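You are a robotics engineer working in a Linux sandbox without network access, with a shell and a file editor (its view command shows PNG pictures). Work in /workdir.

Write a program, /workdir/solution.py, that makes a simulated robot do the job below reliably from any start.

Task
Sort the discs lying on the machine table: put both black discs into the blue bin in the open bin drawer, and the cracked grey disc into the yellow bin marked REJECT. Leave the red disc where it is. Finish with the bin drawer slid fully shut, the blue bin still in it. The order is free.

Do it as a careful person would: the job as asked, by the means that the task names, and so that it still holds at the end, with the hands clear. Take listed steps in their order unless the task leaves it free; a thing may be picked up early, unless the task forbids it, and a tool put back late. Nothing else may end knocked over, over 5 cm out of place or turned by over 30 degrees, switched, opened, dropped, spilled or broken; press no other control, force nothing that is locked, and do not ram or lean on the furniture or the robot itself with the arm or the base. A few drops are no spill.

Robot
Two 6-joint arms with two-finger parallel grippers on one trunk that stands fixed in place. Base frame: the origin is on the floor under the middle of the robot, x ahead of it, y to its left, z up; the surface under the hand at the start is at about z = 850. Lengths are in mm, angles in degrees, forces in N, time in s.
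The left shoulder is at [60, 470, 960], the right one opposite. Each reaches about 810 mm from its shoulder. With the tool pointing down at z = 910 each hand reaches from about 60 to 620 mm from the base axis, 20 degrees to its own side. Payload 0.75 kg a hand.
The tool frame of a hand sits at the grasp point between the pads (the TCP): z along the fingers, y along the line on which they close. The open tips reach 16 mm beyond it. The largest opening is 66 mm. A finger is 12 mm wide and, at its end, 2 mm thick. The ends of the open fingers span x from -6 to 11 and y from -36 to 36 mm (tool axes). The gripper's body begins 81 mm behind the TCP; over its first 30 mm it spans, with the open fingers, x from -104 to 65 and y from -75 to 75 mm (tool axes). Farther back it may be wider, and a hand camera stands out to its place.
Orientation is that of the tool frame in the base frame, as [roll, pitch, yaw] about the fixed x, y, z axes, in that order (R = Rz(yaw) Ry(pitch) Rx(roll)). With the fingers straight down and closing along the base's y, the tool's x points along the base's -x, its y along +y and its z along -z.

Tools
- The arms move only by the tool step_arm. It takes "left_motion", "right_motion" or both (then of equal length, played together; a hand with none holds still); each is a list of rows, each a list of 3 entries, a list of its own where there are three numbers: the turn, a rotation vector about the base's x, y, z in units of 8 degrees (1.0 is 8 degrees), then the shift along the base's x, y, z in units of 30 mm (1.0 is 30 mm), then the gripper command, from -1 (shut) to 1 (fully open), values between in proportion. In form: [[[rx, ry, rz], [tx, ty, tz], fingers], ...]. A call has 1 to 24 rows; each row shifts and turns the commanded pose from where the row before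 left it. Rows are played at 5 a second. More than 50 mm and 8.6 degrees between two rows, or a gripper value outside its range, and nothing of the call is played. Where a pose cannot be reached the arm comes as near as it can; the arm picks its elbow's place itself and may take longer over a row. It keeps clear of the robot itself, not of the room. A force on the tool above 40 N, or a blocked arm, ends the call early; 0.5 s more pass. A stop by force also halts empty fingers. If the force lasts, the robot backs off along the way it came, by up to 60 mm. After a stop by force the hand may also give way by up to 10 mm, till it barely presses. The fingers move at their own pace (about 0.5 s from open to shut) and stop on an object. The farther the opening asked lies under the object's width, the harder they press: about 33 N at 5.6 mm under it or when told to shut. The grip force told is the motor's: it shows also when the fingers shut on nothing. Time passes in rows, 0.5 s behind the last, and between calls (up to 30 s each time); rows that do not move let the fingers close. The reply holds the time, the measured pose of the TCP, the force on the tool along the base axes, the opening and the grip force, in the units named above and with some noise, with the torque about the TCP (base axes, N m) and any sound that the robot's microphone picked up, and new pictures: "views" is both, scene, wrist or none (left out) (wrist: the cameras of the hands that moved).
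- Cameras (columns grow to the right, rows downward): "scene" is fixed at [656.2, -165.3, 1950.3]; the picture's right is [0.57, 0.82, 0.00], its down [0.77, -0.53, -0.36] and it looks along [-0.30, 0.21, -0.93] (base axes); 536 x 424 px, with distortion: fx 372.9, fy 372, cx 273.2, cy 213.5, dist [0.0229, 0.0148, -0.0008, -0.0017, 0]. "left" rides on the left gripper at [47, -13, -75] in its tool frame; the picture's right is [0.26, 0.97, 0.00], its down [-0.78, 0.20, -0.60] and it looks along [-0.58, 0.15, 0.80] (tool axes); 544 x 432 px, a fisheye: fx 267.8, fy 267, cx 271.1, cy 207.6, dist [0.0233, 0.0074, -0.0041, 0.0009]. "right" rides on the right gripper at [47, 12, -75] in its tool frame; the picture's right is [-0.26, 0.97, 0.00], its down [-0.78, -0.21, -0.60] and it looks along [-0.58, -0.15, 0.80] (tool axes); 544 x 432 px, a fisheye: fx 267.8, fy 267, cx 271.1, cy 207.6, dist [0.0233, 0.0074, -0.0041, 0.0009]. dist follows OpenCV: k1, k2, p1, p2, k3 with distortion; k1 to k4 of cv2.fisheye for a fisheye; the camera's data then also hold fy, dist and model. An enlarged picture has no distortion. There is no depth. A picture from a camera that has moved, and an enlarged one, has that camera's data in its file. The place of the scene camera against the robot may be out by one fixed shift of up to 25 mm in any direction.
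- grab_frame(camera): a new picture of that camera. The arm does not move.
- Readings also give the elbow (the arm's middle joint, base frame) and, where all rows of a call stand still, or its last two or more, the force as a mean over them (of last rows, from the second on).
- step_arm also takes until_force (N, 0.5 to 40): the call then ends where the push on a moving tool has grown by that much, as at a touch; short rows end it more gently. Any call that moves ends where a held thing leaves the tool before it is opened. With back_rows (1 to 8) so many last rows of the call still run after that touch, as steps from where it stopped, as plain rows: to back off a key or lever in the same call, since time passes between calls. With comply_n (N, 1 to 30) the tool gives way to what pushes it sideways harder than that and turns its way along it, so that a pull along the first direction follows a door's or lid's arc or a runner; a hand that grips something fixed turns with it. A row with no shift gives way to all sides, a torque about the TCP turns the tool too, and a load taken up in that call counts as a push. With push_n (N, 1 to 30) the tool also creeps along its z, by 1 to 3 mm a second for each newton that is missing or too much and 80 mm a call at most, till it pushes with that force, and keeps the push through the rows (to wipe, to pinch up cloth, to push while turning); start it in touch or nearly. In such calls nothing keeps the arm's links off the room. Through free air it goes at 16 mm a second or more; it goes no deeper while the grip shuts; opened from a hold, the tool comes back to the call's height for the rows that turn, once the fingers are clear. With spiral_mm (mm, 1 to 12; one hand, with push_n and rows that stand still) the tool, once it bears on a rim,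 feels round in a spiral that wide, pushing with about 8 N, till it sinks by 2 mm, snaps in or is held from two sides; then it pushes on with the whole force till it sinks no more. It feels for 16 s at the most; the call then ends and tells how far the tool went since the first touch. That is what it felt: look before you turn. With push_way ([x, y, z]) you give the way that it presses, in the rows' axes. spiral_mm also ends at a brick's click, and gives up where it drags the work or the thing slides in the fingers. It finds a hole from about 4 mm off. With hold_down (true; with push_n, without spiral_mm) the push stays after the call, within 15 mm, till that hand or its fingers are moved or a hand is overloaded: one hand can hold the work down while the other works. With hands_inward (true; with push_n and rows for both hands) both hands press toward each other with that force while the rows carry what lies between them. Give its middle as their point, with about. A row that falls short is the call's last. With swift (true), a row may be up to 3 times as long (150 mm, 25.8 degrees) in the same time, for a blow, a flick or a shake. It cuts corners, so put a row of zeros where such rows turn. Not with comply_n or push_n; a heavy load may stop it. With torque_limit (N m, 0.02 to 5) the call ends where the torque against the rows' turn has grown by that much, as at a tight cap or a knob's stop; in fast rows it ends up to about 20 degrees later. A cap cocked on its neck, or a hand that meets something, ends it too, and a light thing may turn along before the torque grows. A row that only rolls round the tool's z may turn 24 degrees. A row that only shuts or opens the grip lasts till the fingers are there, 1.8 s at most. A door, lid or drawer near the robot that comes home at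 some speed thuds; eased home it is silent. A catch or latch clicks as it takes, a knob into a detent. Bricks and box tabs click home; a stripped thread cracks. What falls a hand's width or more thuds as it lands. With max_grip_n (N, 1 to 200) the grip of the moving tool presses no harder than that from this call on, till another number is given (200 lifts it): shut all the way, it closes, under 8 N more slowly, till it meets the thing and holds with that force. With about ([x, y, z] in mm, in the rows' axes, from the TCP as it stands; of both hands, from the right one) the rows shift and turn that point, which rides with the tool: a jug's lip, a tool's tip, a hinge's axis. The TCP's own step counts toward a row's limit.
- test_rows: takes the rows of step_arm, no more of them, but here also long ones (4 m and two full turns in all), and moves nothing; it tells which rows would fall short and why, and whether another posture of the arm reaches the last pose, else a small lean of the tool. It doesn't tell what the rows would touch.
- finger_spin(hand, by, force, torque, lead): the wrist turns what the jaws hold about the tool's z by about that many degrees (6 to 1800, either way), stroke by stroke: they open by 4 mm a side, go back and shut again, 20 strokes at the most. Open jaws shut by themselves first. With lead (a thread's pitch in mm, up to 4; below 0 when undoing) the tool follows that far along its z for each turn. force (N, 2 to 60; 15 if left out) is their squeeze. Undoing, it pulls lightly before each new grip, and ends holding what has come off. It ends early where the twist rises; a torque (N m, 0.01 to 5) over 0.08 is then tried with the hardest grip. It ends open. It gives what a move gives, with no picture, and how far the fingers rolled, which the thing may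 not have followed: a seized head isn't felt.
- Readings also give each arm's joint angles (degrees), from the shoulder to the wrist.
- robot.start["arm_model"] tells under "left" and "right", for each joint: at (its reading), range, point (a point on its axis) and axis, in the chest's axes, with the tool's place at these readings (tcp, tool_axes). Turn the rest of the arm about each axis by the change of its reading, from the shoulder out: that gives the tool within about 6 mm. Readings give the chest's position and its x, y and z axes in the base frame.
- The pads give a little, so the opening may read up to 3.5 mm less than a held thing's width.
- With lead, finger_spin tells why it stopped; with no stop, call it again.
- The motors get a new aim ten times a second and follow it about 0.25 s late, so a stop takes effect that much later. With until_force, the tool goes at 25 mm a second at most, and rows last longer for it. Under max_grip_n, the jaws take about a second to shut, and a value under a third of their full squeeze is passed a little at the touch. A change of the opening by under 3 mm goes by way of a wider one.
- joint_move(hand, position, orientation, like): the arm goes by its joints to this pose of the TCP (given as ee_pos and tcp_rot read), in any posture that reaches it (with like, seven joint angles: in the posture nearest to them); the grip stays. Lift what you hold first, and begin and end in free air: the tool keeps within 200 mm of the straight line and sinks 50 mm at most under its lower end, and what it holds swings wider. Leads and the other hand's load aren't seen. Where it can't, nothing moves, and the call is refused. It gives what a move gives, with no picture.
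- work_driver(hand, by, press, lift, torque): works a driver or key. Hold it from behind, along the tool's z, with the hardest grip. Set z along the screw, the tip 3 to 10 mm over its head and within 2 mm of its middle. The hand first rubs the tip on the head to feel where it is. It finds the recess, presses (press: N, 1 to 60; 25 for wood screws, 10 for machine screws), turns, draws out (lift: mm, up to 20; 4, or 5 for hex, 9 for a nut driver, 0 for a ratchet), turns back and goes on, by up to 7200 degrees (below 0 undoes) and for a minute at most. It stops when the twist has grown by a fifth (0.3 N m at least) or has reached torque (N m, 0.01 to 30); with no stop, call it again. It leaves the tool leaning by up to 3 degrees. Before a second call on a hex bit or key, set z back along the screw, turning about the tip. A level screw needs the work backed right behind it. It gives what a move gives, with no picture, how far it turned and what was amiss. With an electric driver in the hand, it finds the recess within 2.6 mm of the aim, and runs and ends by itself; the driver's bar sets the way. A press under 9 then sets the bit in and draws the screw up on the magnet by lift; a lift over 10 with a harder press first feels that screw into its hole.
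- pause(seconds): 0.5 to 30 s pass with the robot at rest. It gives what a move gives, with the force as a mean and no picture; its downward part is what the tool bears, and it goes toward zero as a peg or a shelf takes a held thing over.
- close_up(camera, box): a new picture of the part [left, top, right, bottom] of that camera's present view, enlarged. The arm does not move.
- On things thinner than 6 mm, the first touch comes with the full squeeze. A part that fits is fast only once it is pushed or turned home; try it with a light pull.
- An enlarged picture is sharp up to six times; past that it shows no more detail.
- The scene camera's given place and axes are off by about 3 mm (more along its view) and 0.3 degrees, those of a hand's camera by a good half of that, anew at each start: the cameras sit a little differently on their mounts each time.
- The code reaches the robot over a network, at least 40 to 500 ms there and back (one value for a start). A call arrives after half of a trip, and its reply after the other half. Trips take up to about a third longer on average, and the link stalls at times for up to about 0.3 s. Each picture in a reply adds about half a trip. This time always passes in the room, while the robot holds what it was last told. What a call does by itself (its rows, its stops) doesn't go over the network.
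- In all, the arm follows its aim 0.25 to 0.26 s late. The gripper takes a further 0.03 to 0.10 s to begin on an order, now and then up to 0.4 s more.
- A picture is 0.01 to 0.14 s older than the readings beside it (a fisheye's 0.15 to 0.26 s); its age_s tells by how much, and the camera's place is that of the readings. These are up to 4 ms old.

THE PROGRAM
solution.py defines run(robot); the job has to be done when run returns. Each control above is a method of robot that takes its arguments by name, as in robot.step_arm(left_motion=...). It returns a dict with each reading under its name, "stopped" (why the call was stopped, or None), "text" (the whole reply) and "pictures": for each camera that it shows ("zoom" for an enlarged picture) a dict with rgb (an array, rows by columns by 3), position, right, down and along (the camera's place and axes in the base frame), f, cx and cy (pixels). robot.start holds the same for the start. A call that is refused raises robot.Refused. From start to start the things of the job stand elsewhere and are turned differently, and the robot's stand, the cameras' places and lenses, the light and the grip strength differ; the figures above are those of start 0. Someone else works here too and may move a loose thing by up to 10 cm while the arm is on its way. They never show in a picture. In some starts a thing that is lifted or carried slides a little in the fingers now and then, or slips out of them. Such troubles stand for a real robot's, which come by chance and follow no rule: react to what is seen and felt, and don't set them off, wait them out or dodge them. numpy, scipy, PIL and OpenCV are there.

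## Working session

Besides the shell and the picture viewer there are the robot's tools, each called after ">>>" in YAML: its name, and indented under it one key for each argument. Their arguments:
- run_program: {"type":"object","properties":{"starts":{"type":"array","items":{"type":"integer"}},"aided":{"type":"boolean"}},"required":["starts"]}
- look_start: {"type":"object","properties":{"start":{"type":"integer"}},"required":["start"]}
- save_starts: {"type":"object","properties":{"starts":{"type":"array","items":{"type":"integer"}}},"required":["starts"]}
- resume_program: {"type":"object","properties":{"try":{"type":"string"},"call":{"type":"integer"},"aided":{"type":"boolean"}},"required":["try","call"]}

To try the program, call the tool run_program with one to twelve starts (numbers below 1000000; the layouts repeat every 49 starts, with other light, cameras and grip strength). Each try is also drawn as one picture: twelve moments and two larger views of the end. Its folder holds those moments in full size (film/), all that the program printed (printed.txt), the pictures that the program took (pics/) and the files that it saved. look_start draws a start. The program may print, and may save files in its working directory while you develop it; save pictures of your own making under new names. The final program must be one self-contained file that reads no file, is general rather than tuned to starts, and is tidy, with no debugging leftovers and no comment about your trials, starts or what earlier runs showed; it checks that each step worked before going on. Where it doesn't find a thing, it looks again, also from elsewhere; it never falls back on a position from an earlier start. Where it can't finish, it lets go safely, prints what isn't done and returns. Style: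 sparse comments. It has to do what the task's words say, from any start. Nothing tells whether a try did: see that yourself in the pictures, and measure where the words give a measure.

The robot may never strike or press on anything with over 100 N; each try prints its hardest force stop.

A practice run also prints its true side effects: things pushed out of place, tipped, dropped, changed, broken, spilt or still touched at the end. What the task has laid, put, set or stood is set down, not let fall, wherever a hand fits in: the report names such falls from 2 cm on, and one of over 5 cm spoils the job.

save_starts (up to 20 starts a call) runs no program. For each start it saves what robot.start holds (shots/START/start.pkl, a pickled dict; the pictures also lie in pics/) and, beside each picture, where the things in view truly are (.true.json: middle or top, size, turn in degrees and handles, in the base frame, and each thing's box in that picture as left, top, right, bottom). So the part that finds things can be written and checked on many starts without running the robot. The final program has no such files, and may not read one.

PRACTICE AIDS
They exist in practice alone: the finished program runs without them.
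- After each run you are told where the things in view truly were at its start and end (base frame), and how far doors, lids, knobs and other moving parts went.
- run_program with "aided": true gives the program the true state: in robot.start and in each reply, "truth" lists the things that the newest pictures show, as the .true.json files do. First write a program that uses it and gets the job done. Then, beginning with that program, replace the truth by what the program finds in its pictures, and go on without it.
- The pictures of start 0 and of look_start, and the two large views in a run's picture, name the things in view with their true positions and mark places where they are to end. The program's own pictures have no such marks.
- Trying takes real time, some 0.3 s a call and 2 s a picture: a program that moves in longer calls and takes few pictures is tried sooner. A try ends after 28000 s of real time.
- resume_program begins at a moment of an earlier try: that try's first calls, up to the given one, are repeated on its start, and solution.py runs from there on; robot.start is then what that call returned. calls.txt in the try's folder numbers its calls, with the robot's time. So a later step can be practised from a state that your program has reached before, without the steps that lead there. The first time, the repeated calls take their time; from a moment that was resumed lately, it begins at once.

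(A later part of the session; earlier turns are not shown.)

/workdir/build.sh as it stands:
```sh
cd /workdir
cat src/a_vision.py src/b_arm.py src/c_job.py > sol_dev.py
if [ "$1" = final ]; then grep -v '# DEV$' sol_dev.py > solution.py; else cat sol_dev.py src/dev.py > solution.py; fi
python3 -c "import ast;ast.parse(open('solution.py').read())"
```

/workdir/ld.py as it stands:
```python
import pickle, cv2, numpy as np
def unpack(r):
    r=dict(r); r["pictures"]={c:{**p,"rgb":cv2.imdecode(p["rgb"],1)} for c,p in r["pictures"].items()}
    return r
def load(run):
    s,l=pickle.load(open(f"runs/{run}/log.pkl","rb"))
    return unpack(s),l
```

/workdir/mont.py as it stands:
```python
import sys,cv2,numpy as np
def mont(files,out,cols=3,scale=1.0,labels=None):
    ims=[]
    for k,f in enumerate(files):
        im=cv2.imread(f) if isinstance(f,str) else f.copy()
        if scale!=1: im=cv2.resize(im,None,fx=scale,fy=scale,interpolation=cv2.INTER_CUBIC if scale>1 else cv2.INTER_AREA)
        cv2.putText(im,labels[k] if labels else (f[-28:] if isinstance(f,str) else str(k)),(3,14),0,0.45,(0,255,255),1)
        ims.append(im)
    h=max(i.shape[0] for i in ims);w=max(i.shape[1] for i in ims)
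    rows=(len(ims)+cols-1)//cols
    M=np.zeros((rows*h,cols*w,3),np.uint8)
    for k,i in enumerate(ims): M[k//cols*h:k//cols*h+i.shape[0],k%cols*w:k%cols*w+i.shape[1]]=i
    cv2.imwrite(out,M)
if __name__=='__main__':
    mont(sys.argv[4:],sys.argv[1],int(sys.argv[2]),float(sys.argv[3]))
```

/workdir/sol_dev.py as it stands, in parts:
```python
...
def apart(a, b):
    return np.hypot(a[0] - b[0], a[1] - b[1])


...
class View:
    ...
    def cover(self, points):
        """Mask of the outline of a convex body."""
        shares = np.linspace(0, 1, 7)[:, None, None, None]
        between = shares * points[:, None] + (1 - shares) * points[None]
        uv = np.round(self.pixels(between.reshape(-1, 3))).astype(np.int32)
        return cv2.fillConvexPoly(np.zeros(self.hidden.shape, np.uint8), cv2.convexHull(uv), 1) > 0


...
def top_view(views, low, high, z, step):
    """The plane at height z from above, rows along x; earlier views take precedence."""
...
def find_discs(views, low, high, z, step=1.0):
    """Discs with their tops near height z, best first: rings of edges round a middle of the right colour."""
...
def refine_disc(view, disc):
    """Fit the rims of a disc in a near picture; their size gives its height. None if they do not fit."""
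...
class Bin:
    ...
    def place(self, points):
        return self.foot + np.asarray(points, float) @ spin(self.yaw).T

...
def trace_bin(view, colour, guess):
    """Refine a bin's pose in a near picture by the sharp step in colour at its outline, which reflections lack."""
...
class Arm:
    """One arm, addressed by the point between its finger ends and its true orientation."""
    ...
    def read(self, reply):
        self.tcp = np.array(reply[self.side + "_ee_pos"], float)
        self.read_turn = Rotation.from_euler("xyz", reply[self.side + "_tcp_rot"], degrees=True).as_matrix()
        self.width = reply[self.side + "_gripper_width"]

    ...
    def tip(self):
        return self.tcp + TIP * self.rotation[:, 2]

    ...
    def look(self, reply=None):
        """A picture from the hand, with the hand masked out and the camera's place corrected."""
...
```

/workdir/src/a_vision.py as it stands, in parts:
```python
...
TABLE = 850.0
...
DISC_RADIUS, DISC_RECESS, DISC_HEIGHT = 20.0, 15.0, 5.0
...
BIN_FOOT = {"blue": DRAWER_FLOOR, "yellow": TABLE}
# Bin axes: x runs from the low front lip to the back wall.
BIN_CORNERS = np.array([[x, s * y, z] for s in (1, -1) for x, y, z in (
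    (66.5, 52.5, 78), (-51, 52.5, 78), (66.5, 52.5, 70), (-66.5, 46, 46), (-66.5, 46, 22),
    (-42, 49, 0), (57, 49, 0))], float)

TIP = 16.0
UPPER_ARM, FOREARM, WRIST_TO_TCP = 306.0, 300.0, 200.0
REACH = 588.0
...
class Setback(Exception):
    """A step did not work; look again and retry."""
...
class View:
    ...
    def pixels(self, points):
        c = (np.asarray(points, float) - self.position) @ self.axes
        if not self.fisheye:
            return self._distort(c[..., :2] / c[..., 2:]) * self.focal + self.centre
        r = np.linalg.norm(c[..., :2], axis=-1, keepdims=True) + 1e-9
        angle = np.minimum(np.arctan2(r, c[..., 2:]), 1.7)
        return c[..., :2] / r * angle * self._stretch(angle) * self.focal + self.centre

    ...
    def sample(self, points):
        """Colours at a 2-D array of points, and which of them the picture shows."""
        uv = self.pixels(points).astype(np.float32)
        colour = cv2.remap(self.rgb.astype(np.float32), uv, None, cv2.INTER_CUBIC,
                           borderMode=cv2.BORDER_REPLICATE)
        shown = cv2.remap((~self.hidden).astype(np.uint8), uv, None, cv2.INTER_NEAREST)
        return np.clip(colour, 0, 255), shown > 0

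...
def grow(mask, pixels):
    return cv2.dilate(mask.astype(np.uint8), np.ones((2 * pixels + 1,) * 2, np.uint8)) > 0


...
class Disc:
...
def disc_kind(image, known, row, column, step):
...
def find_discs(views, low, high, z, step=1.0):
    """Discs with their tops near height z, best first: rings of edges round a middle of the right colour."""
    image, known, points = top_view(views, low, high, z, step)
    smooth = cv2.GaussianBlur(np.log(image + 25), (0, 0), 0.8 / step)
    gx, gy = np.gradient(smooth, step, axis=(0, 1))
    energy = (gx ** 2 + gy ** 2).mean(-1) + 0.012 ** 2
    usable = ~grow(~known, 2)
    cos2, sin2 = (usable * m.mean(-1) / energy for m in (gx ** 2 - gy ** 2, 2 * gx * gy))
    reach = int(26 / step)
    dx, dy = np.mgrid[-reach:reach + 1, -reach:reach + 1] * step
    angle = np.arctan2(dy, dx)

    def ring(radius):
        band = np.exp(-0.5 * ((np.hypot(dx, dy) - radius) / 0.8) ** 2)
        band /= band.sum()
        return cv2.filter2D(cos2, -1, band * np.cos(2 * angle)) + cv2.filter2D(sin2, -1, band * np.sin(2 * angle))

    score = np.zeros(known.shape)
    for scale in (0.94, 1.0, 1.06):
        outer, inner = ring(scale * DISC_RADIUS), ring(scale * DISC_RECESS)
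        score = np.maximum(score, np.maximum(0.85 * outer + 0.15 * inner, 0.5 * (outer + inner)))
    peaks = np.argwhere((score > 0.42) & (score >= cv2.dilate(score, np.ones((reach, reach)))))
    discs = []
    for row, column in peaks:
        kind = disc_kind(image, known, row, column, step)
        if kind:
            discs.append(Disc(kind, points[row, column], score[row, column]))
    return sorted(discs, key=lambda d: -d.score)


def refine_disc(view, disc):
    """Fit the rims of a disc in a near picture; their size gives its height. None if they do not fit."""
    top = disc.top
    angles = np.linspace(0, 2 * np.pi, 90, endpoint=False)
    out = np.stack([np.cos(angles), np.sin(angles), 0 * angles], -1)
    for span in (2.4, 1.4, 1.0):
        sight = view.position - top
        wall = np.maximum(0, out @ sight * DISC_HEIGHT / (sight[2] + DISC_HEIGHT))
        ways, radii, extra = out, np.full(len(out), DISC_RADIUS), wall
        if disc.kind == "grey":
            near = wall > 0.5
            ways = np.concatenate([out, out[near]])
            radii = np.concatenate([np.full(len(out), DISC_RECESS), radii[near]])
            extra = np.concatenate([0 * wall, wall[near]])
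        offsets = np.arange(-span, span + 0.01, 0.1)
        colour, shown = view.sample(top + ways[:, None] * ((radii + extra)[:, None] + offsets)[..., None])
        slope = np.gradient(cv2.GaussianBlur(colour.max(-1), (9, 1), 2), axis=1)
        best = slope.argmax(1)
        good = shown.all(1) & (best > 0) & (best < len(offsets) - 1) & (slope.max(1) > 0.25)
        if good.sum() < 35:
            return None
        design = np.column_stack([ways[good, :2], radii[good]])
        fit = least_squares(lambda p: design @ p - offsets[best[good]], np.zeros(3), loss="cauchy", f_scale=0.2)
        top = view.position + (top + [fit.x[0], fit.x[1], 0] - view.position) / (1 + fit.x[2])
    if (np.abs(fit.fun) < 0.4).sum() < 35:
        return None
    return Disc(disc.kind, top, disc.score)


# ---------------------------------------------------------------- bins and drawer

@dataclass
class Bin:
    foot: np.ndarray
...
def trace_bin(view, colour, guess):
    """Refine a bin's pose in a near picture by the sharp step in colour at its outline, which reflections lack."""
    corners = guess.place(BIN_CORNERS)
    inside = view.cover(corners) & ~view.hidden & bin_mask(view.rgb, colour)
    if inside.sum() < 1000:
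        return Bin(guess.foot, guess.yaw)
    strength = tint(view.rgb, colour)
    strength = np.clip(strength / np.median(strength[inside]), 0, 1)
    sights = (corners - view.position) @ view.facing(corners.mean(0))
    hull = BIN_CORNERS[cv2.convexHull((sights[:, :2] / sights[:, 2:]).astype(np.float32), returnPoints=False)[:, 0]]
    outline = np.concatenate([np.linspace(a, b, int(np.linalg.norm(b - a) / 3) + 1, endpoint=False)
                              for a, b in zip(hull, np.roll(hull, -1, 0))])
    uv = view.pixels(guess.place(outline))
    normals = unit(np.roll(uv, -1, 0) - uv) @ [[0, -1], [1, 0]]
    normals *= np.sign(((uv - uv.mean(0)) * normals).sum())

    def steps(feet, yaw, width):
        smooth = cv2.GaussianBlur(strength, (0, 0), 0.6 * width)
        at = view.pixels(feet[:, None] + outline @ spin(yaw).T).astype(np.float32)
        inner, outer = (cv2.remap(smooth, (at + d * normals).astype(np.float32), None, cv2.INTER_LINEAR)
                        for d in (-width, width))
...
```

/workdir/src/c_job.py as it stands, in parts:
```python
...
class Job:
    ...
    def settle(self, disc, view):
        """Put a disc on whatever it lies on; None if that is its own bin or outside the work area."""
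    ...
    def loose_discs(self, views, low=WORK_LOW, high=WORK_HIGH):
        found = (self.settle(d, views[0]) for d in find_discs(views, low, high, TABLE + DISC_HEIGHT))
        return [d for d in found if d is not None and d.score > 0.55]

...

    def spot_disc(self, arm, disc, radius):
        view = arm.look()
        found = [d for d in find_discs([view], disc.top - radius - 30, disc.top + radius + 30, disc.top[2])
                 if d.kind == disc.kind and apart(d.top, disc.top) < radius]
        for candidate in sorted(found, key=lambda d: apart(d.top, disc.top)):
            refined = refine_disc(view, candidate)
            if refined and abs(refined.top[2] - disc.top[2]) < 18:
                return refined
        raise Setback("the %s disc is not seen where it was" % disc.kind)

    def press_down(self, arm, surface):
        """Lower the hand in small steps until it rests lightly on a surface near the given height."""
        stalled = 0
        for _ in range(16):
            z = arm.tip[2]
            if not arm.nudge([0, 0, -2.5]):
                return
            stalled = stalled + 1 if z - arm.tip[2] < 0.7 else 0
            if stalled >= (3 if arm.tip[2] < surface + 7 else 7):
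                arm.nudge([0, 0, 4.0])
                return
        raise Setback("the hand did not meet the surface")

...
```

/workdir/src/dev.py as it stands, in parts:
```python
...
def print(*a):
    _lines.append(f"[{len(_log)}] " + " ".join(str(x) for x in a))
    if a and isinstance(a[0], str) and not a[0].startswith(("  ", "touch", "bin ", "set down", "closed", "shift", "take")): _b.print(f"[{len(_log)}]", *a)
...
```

>>> run_program:
  starts: [0]

```text
start 0: the program ran to its end; ended at 1316 s after 698 calls; force stops 1, the hardest at 40 N; side effects: none; picture: runs/007_start0/film.png
truly, at the start (base frame, mm): black disc middle [495.0, 53.0, 852.0], turned 77.0 degrees; blue bin middle [663.0, 337.0, 902.0], turned -90.0 degrees; black disc middle [328.0, 158.0, 852.0], turned -112.0 degrees; grey disc middle [319.0, 54.0, 852.0], turned -84.0 degrees; parts bin middle [353.0, -143.0, 889.0], turned -5.0 degrees; bin drawer middle [649.0, 200.0, 884.0], slid to 170.0 (shut 0.0, open 170.0); red disc middle [362.0, 450.0, 852.0], turned -90.0 degrees
truly, at the end (base frame, mm): black disc middle [842.0, 342.0, 872.0], turned -14.0 degrees; blue bin middle [834.0, 338.0, 902.0], turned -91.0 degrees; grey disc middle [319.0, 54.0, 852.0], turned -84.0 degrees; parts bin middle [353.0, -143.0, 889.0], turned -5.0 degrees; bin drawer middle [819.0, 200.0, 884.0], slid to -0.0 (shut 0.0, open 170.0); red disc middle [362.0, 450.0, 852.0], turned -90.0 degrees
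truly, parts that move: bin drawer slides from 0 (shut) to 170 (open) mm: 170 at the start, 0 to 170 on the way, -0 at the end; top machine drawer slides from 0 (shut) to 360 (open) mm: 0 at the start, 0 to 0 on the way, 0 at the end; suction pen button slides from 0 (shut) to 3 (open) mm: -0 at the start, -0 to -0 on the way, -0 at the end; second cupboard door turns from 0 (shut) to 110 (open) degrees: 0 at the start, 0 to 0 on the way, 0 at the end; upper locking lever turns from 0 (shut) to 42 (open) degrees: -0 at the start, -0 to -0 on the way, -0 at the end; lower locking lever turns from 0 (shut) to 36 (open) degrees: 0 at the start, 0 to 0 on the way, 0 at the end
[36] Looking again: the grey disc is not seen where it was
[70] bin blue Bin([661.9 336.6 863.5] -0.6 m0.91) was Bin([664.1 339.6 862. ] -0.6 m0.98)
[114] bin blue Bin([661.5 325.4 861.2] 0.3 m0.61) was Bin([663.8 340.4 862. ] -1.2 m0.98)
[119] bin blue Bin([661.5 336.8 864.2] -0.9 m0.93) was Bin([663.7 340.6 862. ] -1.4 m0.98)
[159] Looking again: the grey disc is not seen where it was
[179] Looking again: the grey disc is not seen where it was
[199] Looking again: the grey disc is not seen where it was
[219] Looking again: the grey disc is not seen where it was
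[263] Looking again: no disc to be sorted is in sight and within reach
[303] Looking again: no disc to be sorted is in sight and within reach
[343] Looking again: no disc to be sorted is in sight and within reach
[383] Looking again: no disc to be sorted is in sight and within reach
[423] Looking again: no disc to be sorted is in sight and within reach
[463] Looking again: no disc to be sorted is in sight and within reach
[503] Looking again: no disc to be sorted is in sight and within reach
[543] Looking again: no disc to be sorted is in sight and within reach
[583] Looking again: no disc to be sorted is in sight and within reach
[623] Looking again: no disc to be sorted is in sight and within reach
[663] Looking again: no disc to be sorted is in sight and within reach
[669] drawer moved [0. 0. 0.]
[688] STOP stopped in row 1 (left hand): the force on the tool passed its limit at 40 N (the readings are from after the stop); the commanded pose is now the mea
[698] drawer moved [169.  -1.   0.]
[698] Not done: 1 grey disc(s) not in the yellow bin
```

```bash
cd /workdir && grep -v survey runs/007_start0/dev.txt | cut -c1-220 | head -42; grep push runs/007_start0/dev.txt; python3 - <<'EOF'
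from ld import *
from mont import mont
s,l=load("007_start0")
ims=[]
for i in (35,113,118,158):
    print(l[i][0],l[i][1]); ims.append(unpack(l[i][2])["pictures"]["left" if "left" in l[i][2]["pictures"] else "right"]["rgb"][...,::-1])
cv2.imwrite("v/a.png",np.vstack([np.hstack(ims[:2]),np.hstack(ims[2:])]))
EOF
```

```text
[20] shift 5 [-15.24  -0.16  -1.38] [array([ 0.9, -0. , -3.8, -1.7, -2.4]), array([-0.2, -0.1,  3.9, -2.1,  0.2])]
[26]   choices [(13, 'left', 'black', array([332., 162.]), 0, array([ 0.,  0., -1.]), 64.0, True), (17, 'left', 'black', array([497.,  57.]), 5, array([ 0.24,  0.01, -0.97]), 64.0, True), (42, 'left', 'grey', array([321.
[26] take right grey [321.  59.] direct
[36] Looking again: the grey disc is not seen where it was
[46]   choices [(13, 'left', 'black', array([332., 162.]), 0, array([ 0.,  0., -1.]), 64.0, True), (17, 'left', 'black', array([497.,  57.]), 5, array([ 0.24,  0.01, -0.97]), 64.0, True), (52, 'left', 'grey', array([321.
[46] take left black [332. 162.] direct
[64] touch miss [-0.   0.5 -1.9] tilt [ 0.2 -0.3  0.1] foot [333.3 160.3 847.3] lag [ 1.6 -0.1 -6.2]
[65] closed 39.0
[70] bin blue Bin([661.9 336.6 863.5] -0.6 m0.91) was Bin([664.1 339.6 862. ] -0.6 m0.98)
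[70] set down 11.881638995238758 [6.   0.   9.95] [ 0.21 -0.16 -0.97] [ 0.03  0.99 -0.16]
[71]   lower 100 [ 0.8  0.  -4.4] [-0.5  0.3  0.3] [2.1 0.7 0.2]
[72]   lower 75 [ 4.6 -1.6  3.1] [ 0.3  0.  -0.1] [ 2.9 -3.3  4.3]
[73]   lower 52 [-0.7 -1.   1. ] [ 0.5 -0.1  0.4] [ 3.6 -2.5  5.3]
[74]   lower 34 [-0.8  2.8 -4. ] [-0.8 -0.3  0.2] [ 1.9 -2.4  0.7]
[75]   lower 20 [ 1.1 -1.9  3.3] [ 0.2  0.  -0. ] [ 3.  -2.9  4.5]
[76]   lower 9 [-0.4  0.7  0.4] [ 0.1 -0.1  0.4] [ 2.3 -2.5  4.7]
[77]   lower 0 [ 0.2  0.6 -0.2] [-0.3  0.   0.3] [ 1.8 -2.7  4.4]
[82]   covered 1142
[90]   choices [(17, 'left', 'black', array([497.,  57.]), 5, array([ 0.24,  0.01, -0.97]), 64.0, True), (52, 'left', 'grey', array([321.,  59.]), 0, array([ 0.,  0., -1.]), 64.0, True), (78, 'right', 'black', array([497
[90] take left black [497.  57.] direct
[108] touch miss [ 0.5 -1.7 -3.9] tilt [ 0.3 -0.2  0. ] foot [499.4  53.7 847.1] lag [ 3.9  0.7 -0.5]
[109] closed 38.6
[114] bin blue Bin([661.5 325.4 861.2] 0.3 m0.61) was Bin([663.8 340.4 862. ] -1.2 m0.98)
[119] bin blue Bin([661.5 336.8 864.2] -0.9 m0.93) was Bin([663.7 340.6 862. ] -1.4 m0.98)
[119] set down 13.427622685024925 [ 9.   0.  15.6] [ 0.25 -0.06 -0.97] [ 0.02  1.   -0.05]
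[120]   lower 100 [ -1.    2.2 -10.1] [-0.9 -0.2  0.1] [ 0.9 -2.1  3.7]
[121]   lower 75 [-0.2  0.6 -3.5] [-1.  -0.1  0.2] [ 1.5 -2.2  0.2]
[122]   lower 52 [-0.6 -2.   2.6] [0.3 0.  0.4] [ 2.7 -1.4  3.2]
[123]   lower 34 [-0.8 -2.7  1.7] [0.9 0.  0.4] [ 4.6 -0.5  5.4]
[124]   lower 20 [-1.2  3.4 -3.4] [-1.  -0.2  0.4] [2.5 0.4 1.2]
[125]   lower 9 [ 0.4 -2.2  2.6] [0.  0.1 0.1] [4.  0.2 4.3]
[126]   lower 0 [-0.3 -0.7  1.7] [ 0.2 -0.1  0. ] [4.2 0.6 6.1]
[131]   covered 1427
[139]   choices [(52, 'left', 'grey', array([321.,  59.]), 0, array([ 0.,  0., -1.]), 64.0, True), (19, 'right', 'grey', array([321.,  59.]), 3, array([ 0.05,  0.11, -0.99]), 64.0, True)]
[139] take right grey [321.  59.] direct
[159] Looking again: the grey disc is not seen where it was
[169]   choices [(62, 'left', 'grey', array([321.,  59.]), 0, array([ 0.,  0., -1.]), 64.0, True), (29, 'right', 'grey', array([321.,  59.]), 3, array([-0.01,  0.12, -0.99]), 64.0, True)]
[169] take right grey [321.  59.] direct
[179] Looking again: the grey disc is not seen where it was
[189]   choices [(72, 'left', 'grey', array([321.,  59.]), 0, array([ 0.,  0., -1.]), 64.0, True), (41, 'right', 'grey', array([321.,  59.]), 5, array([ 0.24,  0.02, -0.97]), 64.0, True)]
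[189] take right grey [321.  59.] direct
[199] Looking again: the grey disc is not seen where it was
[673]   push [-189.6    0.3   -1.3] [ 4.2 -1.8 -8.4] True
[674]   push [-167.7   -0.6    0.3] [ 6.4 -1.3 -8.7] True
[675]   push [-145.3   -1.4    0.3] [ 7.9  0.1 -9. ] True
[676]   push [-122.1   -1.1   -2. ] [ 8.6  1.1 -7.1] True
[677]   push [-98.4  -1.6  -2.2] [ 8.8  2.7 -4.9] True
[678]   push [-73.8   0.4  -1.9] [ 8.2  2.3 -3. ] True
[679]   push [-50.8   0.7  -0.2] [ 9.1  1.6 -2.8] True
[680]   push [-25.1   0.3  -0.3] [ 7.5  1.3 -2.5] True
[681]   push [-19.6  -0.   -0.2] [ 7.2  1.3 -2.2] True
[682]   push [-15.   -0.   -0.4] [ 5.6  1.4 -1.8] True
[683]   push [-13.1  -0.2  -0.5] [ 6.7  1.4 -1.3] True
[684]   push [-10.5   0.2   0. ] [ 7.1  1.2 -1.4] True
[685]   push [-6.8  0.5  0.4] [ 6.3  0.7 -1.8] True
[686]   push [-2.8  0.8  1.7] [ 5.4 -0.2 -3.4] True
[687]   push [-1.   0.9  1.5] [ 6.6 -1.1 -5. ] True
[688]   push [-1.9 -0.8  0.8] [0. 0. 0.] False
grab_frame {'camera': 'right'}
grab_frame {'camera': 'left'}
grab_frame {'camera': 'left'}
grab_frame {'camera': 'right'}
```

View /workdir/v/a.png

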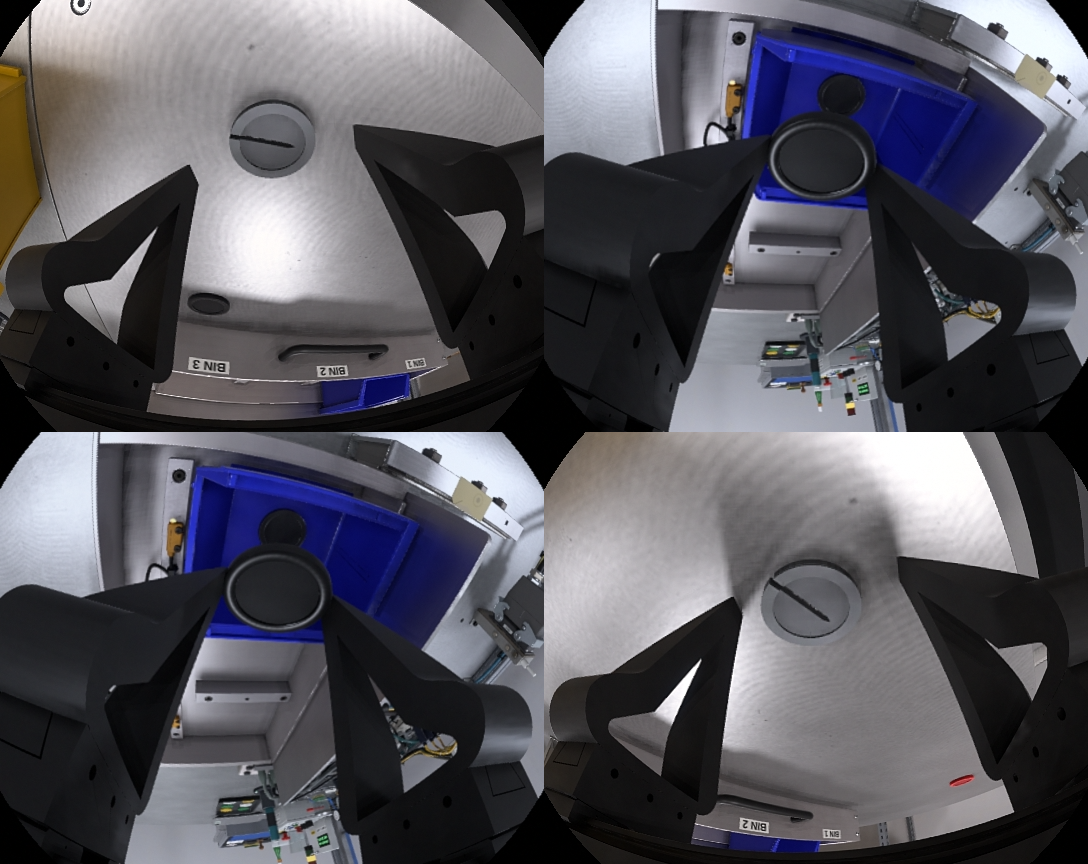

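```bash
cd /workdir && cat >> ld.py <<'EOF'
def views(run, want=None, upto=None):
    """yield (call number, arm, view) for hand pictures, replaying the calibration"""
    import sol_dev as S
    s,l=load(run)
    class R: start=s
    arms={k:S.Arm(R,k) for k in ("left","right")}
    for a in arms.values(): a.look(s)
    for i,(n,k,r) in enumerate(l[:upto]):
        if n=="step_arm":
            for a in arms.values(): a.read(r)
        if n=="grab_frame" and k["camera"] in arms:
            a=arms[k["camera"]]; a.holding=35<a.width<42
            if want is None or i+1 in want or len(a.edges)<4:
                v=a.look(unpack(r))
                if want is None or i+1 in want: yield i+1,a,v
EOF
python3 - <<'EOF'
from ld import *
import sol_dev as S
np.set_printoptions(precision=1,suppress=True)
g=np.array([319,54,855.])
for i,a,v in views("007_start0",upto=220):
    if S.apart(a.tip,g)>60: continue
    ds=S.find_discs([v],g-55,g+55,855)
    print(i,a.side,a.tip,[(d.kind,d.top,round(d.score,2),(lambda r:r and r.top)(S.refine_disc(v,d))) for d in ds])
    if not ds:
        im,kn,pts=S.top_view([v],g-55,g+55,855,1.0)
        rows,cols=np.ogrid[:110,:110]; r=np.hypot(rows-55,cols-55)
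        print([np.percentile(im[kn&(r>=a0)&(r<b0)],[25,50,75],axis=0).round().tolist() for a0,b0 in ((0,13),(16,18.5),(24,30))])
EOF
```

```text
32 right [308.8  47.3 945.1] [('grey', array([323.,  50., 855.]), np.float64(0.73), array([325.1,  51.3, 852.2]))]
36 right [323.3  49.2 872.7] []
[[[80.0, 80.0, 85.0], [92.0, 93.0, 98.0], [102.0, 102.0, 108.0]], [[79.0, 79.0, 83.0], [95.0, 95.0, 99.0], [123.0, 121.0, 127.0]], [[137.0, 134.0, 138.0], [151.0, 148.0, 151.0], [172.0, 169.0, 174.0]]]
145 right [316.2  47.9 944.4] [('grey', array([323.,  48., 855.]), np.float64(0.66), array([325.2,  50.8, 850. ]))]
149 right [323.2  47.8 871. ] [('grey', array([319.,  45., 855.]), np.float64(0.7), array([319.4,  46.6, 855.9]))]
159 right [320.3  48.1 848.3] []
[[[94.0, 94.0, 99.0], [102.0, 103.0, 109.0], [107.0, 108.0, 114.0]], [[95.0, 95.0, 101.0], [106.0, 106.0, 111.0], [123.0, 122.0, 126.0]], [[98.0, 96.0, 98.0], [125.0, 122.0, 124.0], [142.0, 138.0, 142.0]]]
175 right [319.1  41.1 944.3] [('grey', array([325.,  46., 855.]), np.float64(0.72), array([325.1,  49.3, 850.6]))]
179 right [325.4  48.2 871.6] [('grey', array([324.,  42., 855.]), np.float64(0.66), array([322.8,  37.4, 863.3]))]
195 right [297.8  53.5 941.1] [('grey', array([323.,  53., 855.]), np.float64(0.82), array([326.1,  52.6, 854.2]))]
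199 right [322.3  52.5 876.8] [('black', array([324.,  52., 855.]), np.float64(0.84), array([328.9,  51.8, 849.4]))]
215 right [329.9  37.6 937.1] [('grey', array([328.,  44., 855.]), np.float64(0.7), array([324.5,  49.5, 848.6]))]
219 right [327.6  46.5 870.5] [('grey', array([327.,  42., 855.]), np.float64(0.78), array([323.5,  48.4, 847.8]))]
```

```bash
cd /workdir && python3 - <<'EOF'
from ld import *
import sol_dev as S
g=np.array([321,50,855.])
ims=[]
for i,a,v in views("007_start0",want={32,36,145,149,159,175,179,195,199,219},upto=220):
    im,kn,pts=S.top_view([v],g-40,g+40,853,0.3)
    im=im.astype(np.uint8)[...,::-1].copy(); cv2.putText(im,str(i),(3,15),0,0.5,(0,255,255)); ims.append(im)
cv2.imwrite("v/a.png",np.vstack([np.hstack(ims[:5]),np.hstack(ims[5:10])]))
EOF
```

```text
(no output)
```

View /workdir/v/a.png

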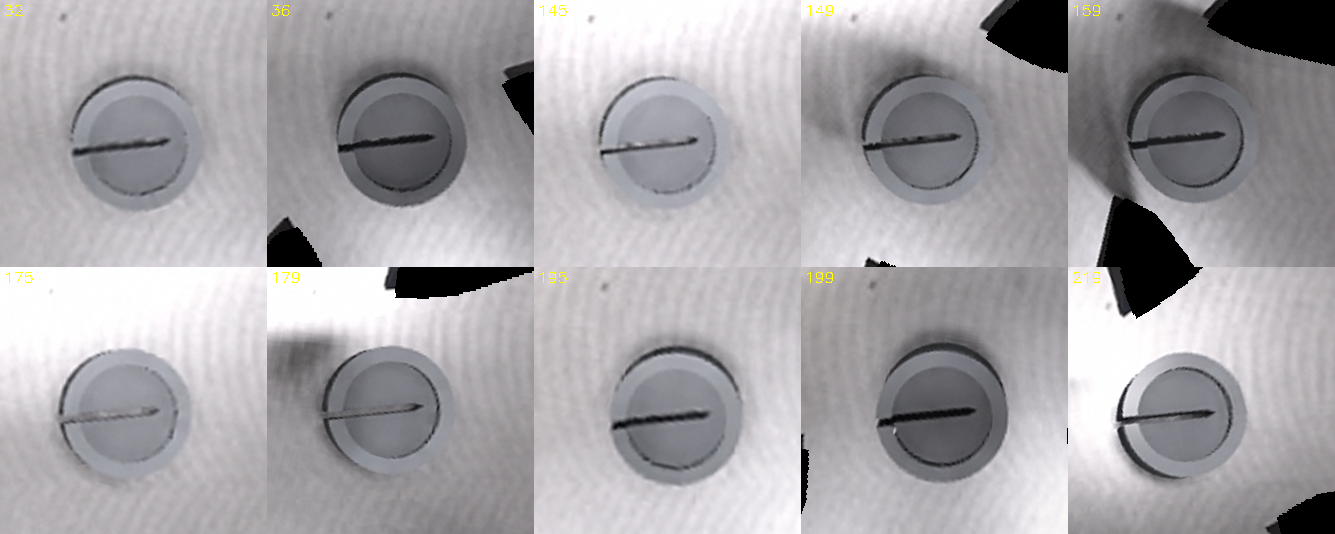

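```bash
cd /workdir && python3 - <<'EOF'
p='src/a_vision.py'; s=open(p).read()
a=s.index("def refine_disc"); b=s.index("# ---------------------------------------------------------------- bins")
s=s[:a]+'''def refine_disc(view, disc):
    """Fit the rims of a disc in a near picture; their size gives its height."""
    step, span = 0.25, 32
    image, known, _ = top_view([view], disc.top - span, disc.top + span, disc.top[2], step)
    shade = cv2.GaussianBlur(np.log(image.max(-1) + 25), (0, 0), 0.4 / step)
    gradient = np.stack(np.gradient(shade, step), -1) * ~grow(~known, 4)[..., None]
    sight = view.position - disc.top
    angles = np.radians(np.arange(0, 360, 5))
    out = np.stack([np.cos(angles), np.sin(angles)], -1)
    wall = np.maximum(0, out @ sight[:2] - DISC_RADIUS) * DISC_HEIGHT / (sight[2] + DISC_HEIGHT)
    # Each rim: directions, radius, and whether it brightens outwards (1), darkens (-1) or may do either (0).
    rims = [(out, DISC_RADIUS + wall, 1)]
    if disc.kind == "grey":
        near = wall > 0.6
        rims = [(out[near], DISC_RADIUS + wall[near], 1), (out[near], DISC_RADIUS, -1),
                (out[~near], DISC_RADIUS, 0), (out, DISC_RECESS, 1)]

    def contrast(trials, ways, radii, sense):
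        at = (trials[:, None, :2] + ways * np.reshape(radii, (-1, 1)) * (1 + trials[:, None, 2:] / DISC_RADIUS) + span) / step
        slope = (cv2.remap(gradient, at[..., ::-1].astype(np.float32), None, cv2.INTER_LINEAR) * ways).sum(-1)
        return np.tanh((slope * sense if sense else np.abs(slope)) / (0.12 if disc.kind == "grey" else 0.5))

    best = np.zeros(3)
    for spacing, reach in ((0.4, 11), (0.1, 4)):
        trials = best + spacing * np.array(list(itertools.product(*[range(-reach, reach + 1)] * 2, range(-7, 8))))
        scores = np.concatenate([contrast(trials, *rim) for rim in rims if len(rim[0])], 1).mean(1)
        scores *= 1 - (trials[:, 2] / DISC_RADIUS * sight[2] / 45) ** 2
        best = trials[scores.argmax()]
    top = view.position + (best * [1, 1, 0] - sight) / (1 + best[2] / DISC_RADIUS)
    return Disc(disc.kind, top, scores.max())


'''+s[b:]
s=s.replace('''    discs = []
    for row, column in peaks:
        kind = disc_kind(image, known, row, column, step)
        if kind:
            discs.append(Disc(kind, points[row, column], score[row, column]))
    return''','''    discs = [Disc(disc_kind(image, known, row, column, step), points[row, column], score[row, column])
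             for row, column in peaks]
    return''')
s=s.replace('''best first: rings of edges round a middle of the right colour."""''','''found as rings of edges, best first; the kind is None if unclear."""''')
open(p,'w').write(s)
p='src/c_job.py'; s=open(p).read()
s=s.replace('''        found = (self.settle(d, views[0]) for d in find_discs(views, low, high, TABLE + DISC_HEIGHT))''','''        found = (self.settle(d, views[0]) for d in find_discs(views, low, high, TABLE + DISC_HEIGHT) if d.kind)''')
a=s.index("    def spot_disc"); b=s.index("    def press_down")
s=s[:a]+'''    def spot_disc(self, arm, disc, radius):
        """Find a disc again from the hand; its shadow changes colours, so only red rules one out."""
        view = arm.look()
        found = [refine_disc(view, Disc(disc.kind, d.top, d.score))
                 for d in find_discs([view], disc.top - radius - 30, disc.top + radius + 30, disc.top[2])
                 if d.kind != "red" and apart(d.top, disc.top) < radius]
        print("  spot", found)  # DEV
        if not any(d.score > 0.4 for d in found):
            raise Setback("the %s disc is not seen where it was" % disc.kind)
        return max(found, key=lambda d: d.score)

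'''+s[b:]
open(p,'w').write(s)
EOF
bash build.sh; cat > t5.py <<'EOF'
from ld import *
import sol_dev as S,time,sys
np.set_printoptions(precision=1,suppress=True)
G=[("grey",np.array([319,54,855.])),("black",np.array([328,158,855.])),("black",np.array([495,53,855.]))]
for i,a,v in views("007_start0",upto=220):
  for k,g in G:
    if S.apart(a.tip,g)>50 or a.tip[2]>960: continue
    t=time.time()
    ds=S.find_discs([v],g-55,g+55,855)
    print(i,a.side,a.tip,k,[(d.kind,round(d.score,2),(lambda r:(r.top-g,round(r.score,2)))(S.refine_disc(v,S.Disc(k,d.top,0)))) for d in ds],round(time.time()-t,2), "empty",round(S.refine_disc(v,S.Disc(k,g+[-45,0,0],0)).score,2))
EOF
python3 t5.py | sed 's/np.float64//g; s/np.float32//g; s/array//g'
```

```text
32 right [308.8  47.3 945.1] grey [('grey', (0.73), (([ 6.3, -2.7, -3.6]), (0.73)))] 0.2 empty 0.1
36 right [323.3  49.2 872.7] grey [(None, (0.84), (([ 5.6, -3.2, -3.8]), (0.91)))] 0.2 empty 0.11
52 left [331.7 163.1 947.5] black [('black', (0.87), (([ 4.2,  3.4, -3.7]), (0.73)))] 0.17 empty 0.0
56 left [331.9 161.3 871.7] black [('black', (0.88), (([ 3.8,  2.5, -2.2]), (0.81)))] 0.14 empty 0.0
64 left [333.5 160.7 849.2] black [('black', (0.85), (([ 3.4,  2.4, -0.9]), (0.77)))] 0.17 empty 0.0
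96 left [473.3  58.  943.7] black [('black', (0.88), (([ 2.2,  0.1, -3.4]), (0.64)))] 0.15 empty 0.0
100 left [496.2  49.9 875.1] black [('black', (0.9), (([ 1.5,  0.2, -1. ]), (0.75)))] 0.16 empty 0.01
108 left [500.5  52.  852.6] black [('black', (0.87), (([ 1.7,  0.1, -0.8]), (0.75)))] 0.16 empty 0.0
145 right [316.2  47.9 944.4] grey [('grey', (0.66), (([ 5.7, -3.9, -3.6]), (0.6)))] 0.2 empty 0.03
149 right [323.2  47.8 871. ] grey [('grey', (0.7), (([ 5.3, -4. , -5.3]), (0.76)))] 0.21 empty 0.07
159 right [320.3  48.1 848.3] grey [(None, (0.65), (([ 5.3, -3.9, -5.5]), (0.8)))] 0.24 empty 0.08
175 right [319.1  41.1 944.3] grey [('grey', (0.72), (([ 6.1, -4.4, -5.4]), (0.68)))] 0.24 empty 0.04
179 right [325.4  48.2 871.6] grey [('grey', (0.66), (([ 5. , -4.7, -5.9]), (0.79)))] 0.2 empty 0.08
195 right [297.8  53.5 941.1] grey [('grey', (0.82), (([ 7.5, -1.5, -1.7]), (0.81)))] 0.22 empty 0.09
199 right [322.3  52.5 876.8] grey [('black', (0.84), (([ 7. , -1.9, -2.6]), (0.92)))] 0.2 empty 0.1
215 right [329.9  37.6 937.1] grey [('grey', (0.7), (([ 5.1, -3.7, -8.4]), (0.72)))] 0.22 empty 0.02
219 right [327.6  46.5 870.5] grey [('grey', (0.78), (([ 4.2, -5.1, -8.1]), (0.87)))] 0.27 empty 0.03
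```

```bash
cd /workdir && sed -i 's/if not any(d.score > 0.4 for d in found)/if not any(d.score > 0.35 for d in found)/' src/c_job.py && bash build.sh && python3 - <<'EOF'
from ld import *
import sol_dev as S
ims=[]
for i,a,v in views("007_start0",want={70,114,119},upto=220):
    g=S.Bin(np.array([663.8,340.4,862]),-0.02)
    b=S.trace_bin(v,"blue",g); print(i,b,a.tip)
    im=v.rgb[...,::-1].copy(); im=(255*(im/255)**0.7).astype(np.uint8); im[v.hidden]//=2; im[v.hidden,2]+=40
    for bb,c in ((b,(0,255,255)),(S.Bin(np.array([661.7,336.7,863.5]),-0.01),(0,255,0))):
        m=v.cover(bb.place(S.BIN_CORNERS)).astype(np.uint8)
        cv2.drawContours(im,cv2.findContours(m,0,1)[0],-1,c,1)
    ims.append(cv2.resize(im[:260,140:480],None,fx=1.5,fy=1.5))
cv2.imwrite("v/a.png",np.hstack(ims))
EOF
```

```text
70 Bin(foot=array([662.3 , 336.65, 863.5 ]), yaw=np.float64(-0.010837021427029771), match=np.float64(0.90625)) [634.96524397 345.05444321 993.73735734]
114 Bin(foot=array([661.55, 325.4 , 861.25]), yaw=np.float64(0.007488935718910687), match=np.float64(0.6171875)) [627.58774179 357.44404738 988.51889931]
119 Bin(foot=array([661.55, 336.65, 864.25]), yaw=np.float64(-0.010837021427029771), match=np.float64(0.9242424242424242)) [632.78791604 350.54471238 990.39200684]
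```

View /workdir/v/a.png

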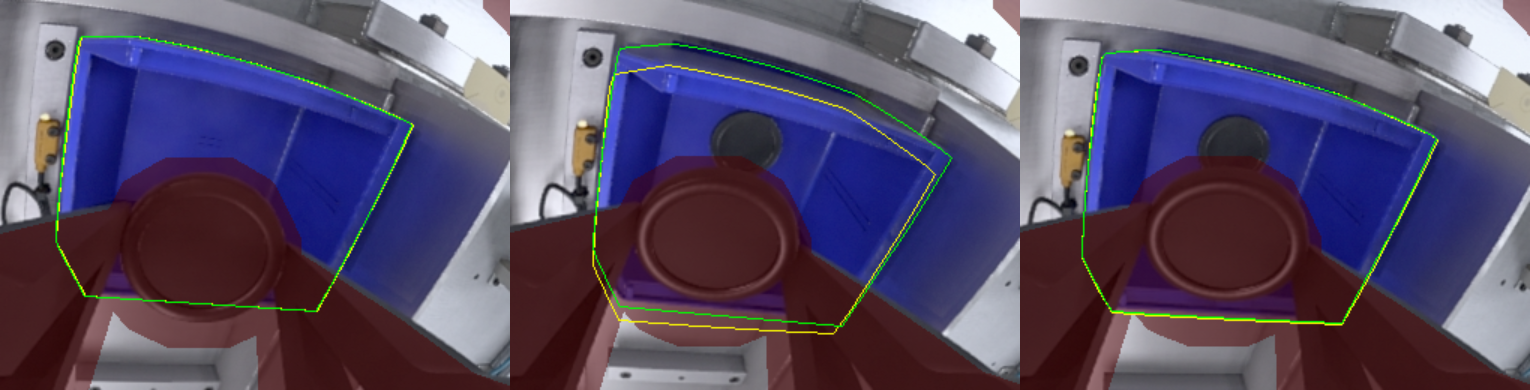

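```bash
cd /workdir && python3 - <<'EOF'
p='src/a_vision.py'; s=open(p).read()
s=s.replace('''    corners = guess.place(BIN_CORNERS)
    inside = view.cover''','''    shape = np.maximum(BIN_CORNERS, [-99, -99, BIN_SUNK[colour]])
    corners = guess.place(shape)
    inside = view.cover''')
s=s.replace("    hull = BIN_CORNERS[cv2.convexHull((sights","    hull = shape[cv2.convexHull((sights")
s=s.replace('''# Bin axes:''','''BIN_SUNK = {"blue": 14.0, "yellow": 0.0}
# Bin axes:''')
open(p,'w').write(s)
EOF
bash build.sh; cat > t6.py <<'EOF'
from ld import *
import sol_dev as S
np.set_printoptions(precision=1,suppress=True)
V=[(i,v) for i,a,v in views("007_start0",want={70,114,119},upto=220)]+[(i,v) for i,a,v in views("006_start0",want={47,110,125,174,756,771,882},upto=900)]
for sunk in (0,14,22,30,40):
    S.BIN_SUNK["blue"]=sunk
    print(sunk,[(lambda b:f"{b.foot-[662,336.7,863]} {b.match:.2f}")(S.trace_bin(v,"blue",S.Bin(np.array([663.8,340.4,862]),-0.02))) for i,v in V])
EOF
python3 t6.py
```

```text
0 ['[ 0.3 -0.1  0.5] 0.91', '[ -0.5 -11.3  -1.8] 0.62', '[-0.5 -0.1  1.2] 0.92', '[ 0.3 -0.1  1.2] 0.85', '[ 0.3 -0.1  0.5] 0.80', '[ 0.3 -0.1  0.5] 0.81', '[ 0.3 -0.1  0.5] 0.85', '[ 0.3 -0.8  0.5] 0.83', '[ 0.3 -0.1  0.5] 0.75', '[ 1.  -0.1  0.5] 0.80']
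14 ['[ 0.3 -0.1  0.5] 0.91', '[-1.2 -9.1 -6.2] 0.63', '[-0.5  0.7  1.2] 0.90', '[ 0.3 -3.1  1.2] 0.86', '[ 0.3 -4.6  1.2] 0.71', '[ 0.3 -4.6  1.2] 0.74', '[ 0.3 -3.8  0.5] 0.83', '[ 0.3 -4.6  1.2] 0.79', '[ 0.3 -5.3  0.5] 0.74', '[ 1.  -4.6  0.5] 0.81']
22 ['[ 0.3 -0.1  0.5] 0.91', '[-1.2 -6.1 -0.2] 0.70', '[-0.5  0.7  1.2] 0.92', '[ 0.3 -2.3  1.2] 0.90', '[-0.5 -3.8 -3.2] 0.78', '[ 0.3 -3.1  1.2] 0.85', '[ 0.3 -2.3  1.2] 0.89', '[ 0.3 -3.1  1.2] 0.89', '[ 0.3 -4.6  0.5] 0.78', '[ 1.  -3.1  1.2] 0.88']
30 ['[ 0.3 -0.1  0.5] 0.90', '[-1.2 -6.1 -6.2] 0.63', '[-0.5  1.4  1.2] 0.90', '[ 0.3 -1.6  0.5] 0.90', '[ 0.3 -2.3 -0.2] 0.91', '[ 0.3 -2.3  0.5] 0.90', '[ 0.3 -0.8  0.5] 0.90', '[ 0.3 -2.3  1.2] 0.89', '[ 0.3 -3.1  0.5] 0.89', '[ 1.  -2.3  0.5] 0.89']
40 ['[0.3 0.7 1.2] 0.87', '[-0.5 -3.1 -1.8] 0.75', '[-0.5  1.4  1.2] 0.89', '[ 0.3 -0.1  0.5] 0.90', '[ 0.3 -0.8 -0.2] 0.88', '[ 0.3 -0.1  0.5] 0.86', '[ 0.3 -0.1 -0.2] 0.91', '[ 0.3 -0.8  0.5] 0.90', '[ 0.3 -1.6 -1.8] 0.87', '[ 0.3 -0.8  0.5] 0.92']
```

```bash
cd /workdir && python3 - <<'EOF'
p='src/a_vision.py'; s=open(p).read()
s=s.replace('''    shape = np.maximum(BIN_CORNERS, [-99, -99, BIN_SUNK[colour]])
    corners = guess.place(shape)
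''','''    corners = guess.place(BIN_RIM)
''')
a=s.index("    sights = (corners - view.position) @ view.facing"); b=s.index("    uv = view.pixels(guess.place(outline))")
s=s[:a]+'''    outline = np.concatenate([np.linspace(a, b, int(np.linalg.norm(b - a) / 3) + 1, endpoint=False)
                              for a, b in zip(BIN_RIM, np.roll(BIN_RIM, -1, 0))])
'''+s[b:]
s=s.replace('''BIN_SUNK = {"blue": 14.0, "yellow": 0.0}
''','')
s=s.replace('''(-42, 49, 0), (57, 49, 0))], float)
''','''(-42, 49, 0), (57, 49, 0))], float)
BIN_RIM = BIN_CORNERS[[0, 1, 3, 10, 8, 7]]
CLIP=1.0
''')
s=s.replace("np.median(strength[inside]), 0, 1)","np.median(strength[inside]), 0, CLIP)")
s=s.replace("in colour at its outline, which","in colour at its rim, which")
open(p,'w').write(s)
EOF
bash build.sh; sed -i 's/for sunk in .*/for sunk in (1,1.3,1.6,3):/; s/S.BIN_SUNK\["blue"\]=sunk/S.CLIP=sunk/' t6.py; python3 t6.py
```

```text
1 ['[0.3 0.7 0.5] 0.89', '[-0.5  1.4 -1.8] 0.83', '[-0.5  1.4  1.2] 0.89', '[0.3 0.7 0.5] 0.89', '[0.3 0.7 1.2] 0.88', '[0.3 0.7 0.5] 0.89', '[0.3 0.7 0.5] 0.91', '[ 0.3 -0.1 -0.2] 0.89', '[0.3 0.7 1.2] 0.87', '[0.3 0.7 1.2] 0.90']
1.3 ['[0.3 0.7 1.2] 0.88', '[-0.5  1.4 -1.8] 0.84', '[0.3 1.4 0.5] 0.90', '[0.3 0.7 0.5] 0.89', '[ 0.3 -0.1  0.5] 0.90', '[0.3 0.7 1.2] 0.87', '[0.3 0.7 0.5] 0.91', '[ 1.  -0.1  0.5] 0.88', '[ 1.  -0.1 -0.2] 0.90', '[ 1.  -0.1 -0.2] 0.90']
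1.6 ['[0.3 0.7 1.2] 0.88', '[ 0.3  1.4 -1.8] 0.84', '[0.3 1.4 0.5] 0.90', '[0.3 0.7 0.5] 0.89', '[ 0.3 -0.1  0.5] 0.90', '[1.  0.7 0.5] 0.88', '[0.3 0.7 1.2] 0.89', '[ 1.  -0.1  0.5] 0.88', '[ 1.  -0.1 -0.2] 0.90', '[ 1.  -0.1 -0.2] 0.90']
3 ['[0.3 0.7 1.2] 0.88', '[ 0.3  1.4 -1.8] 0.84', '[0.3 1.4 0.5] 0.90', '[0.3 0.7 0.5] 0.89', '[ 0.3 -0.1  0.5] 0.90', '[1.  0.7 0.5] 0.88', '[0.3 0.7 1.2] 0.89', '[ 1.  -0.1  0.5] 0.88', '[ 1.  -0.1 -0.2] 0.90', '[ 1.  -0.1 -0.2] 0.90']
```

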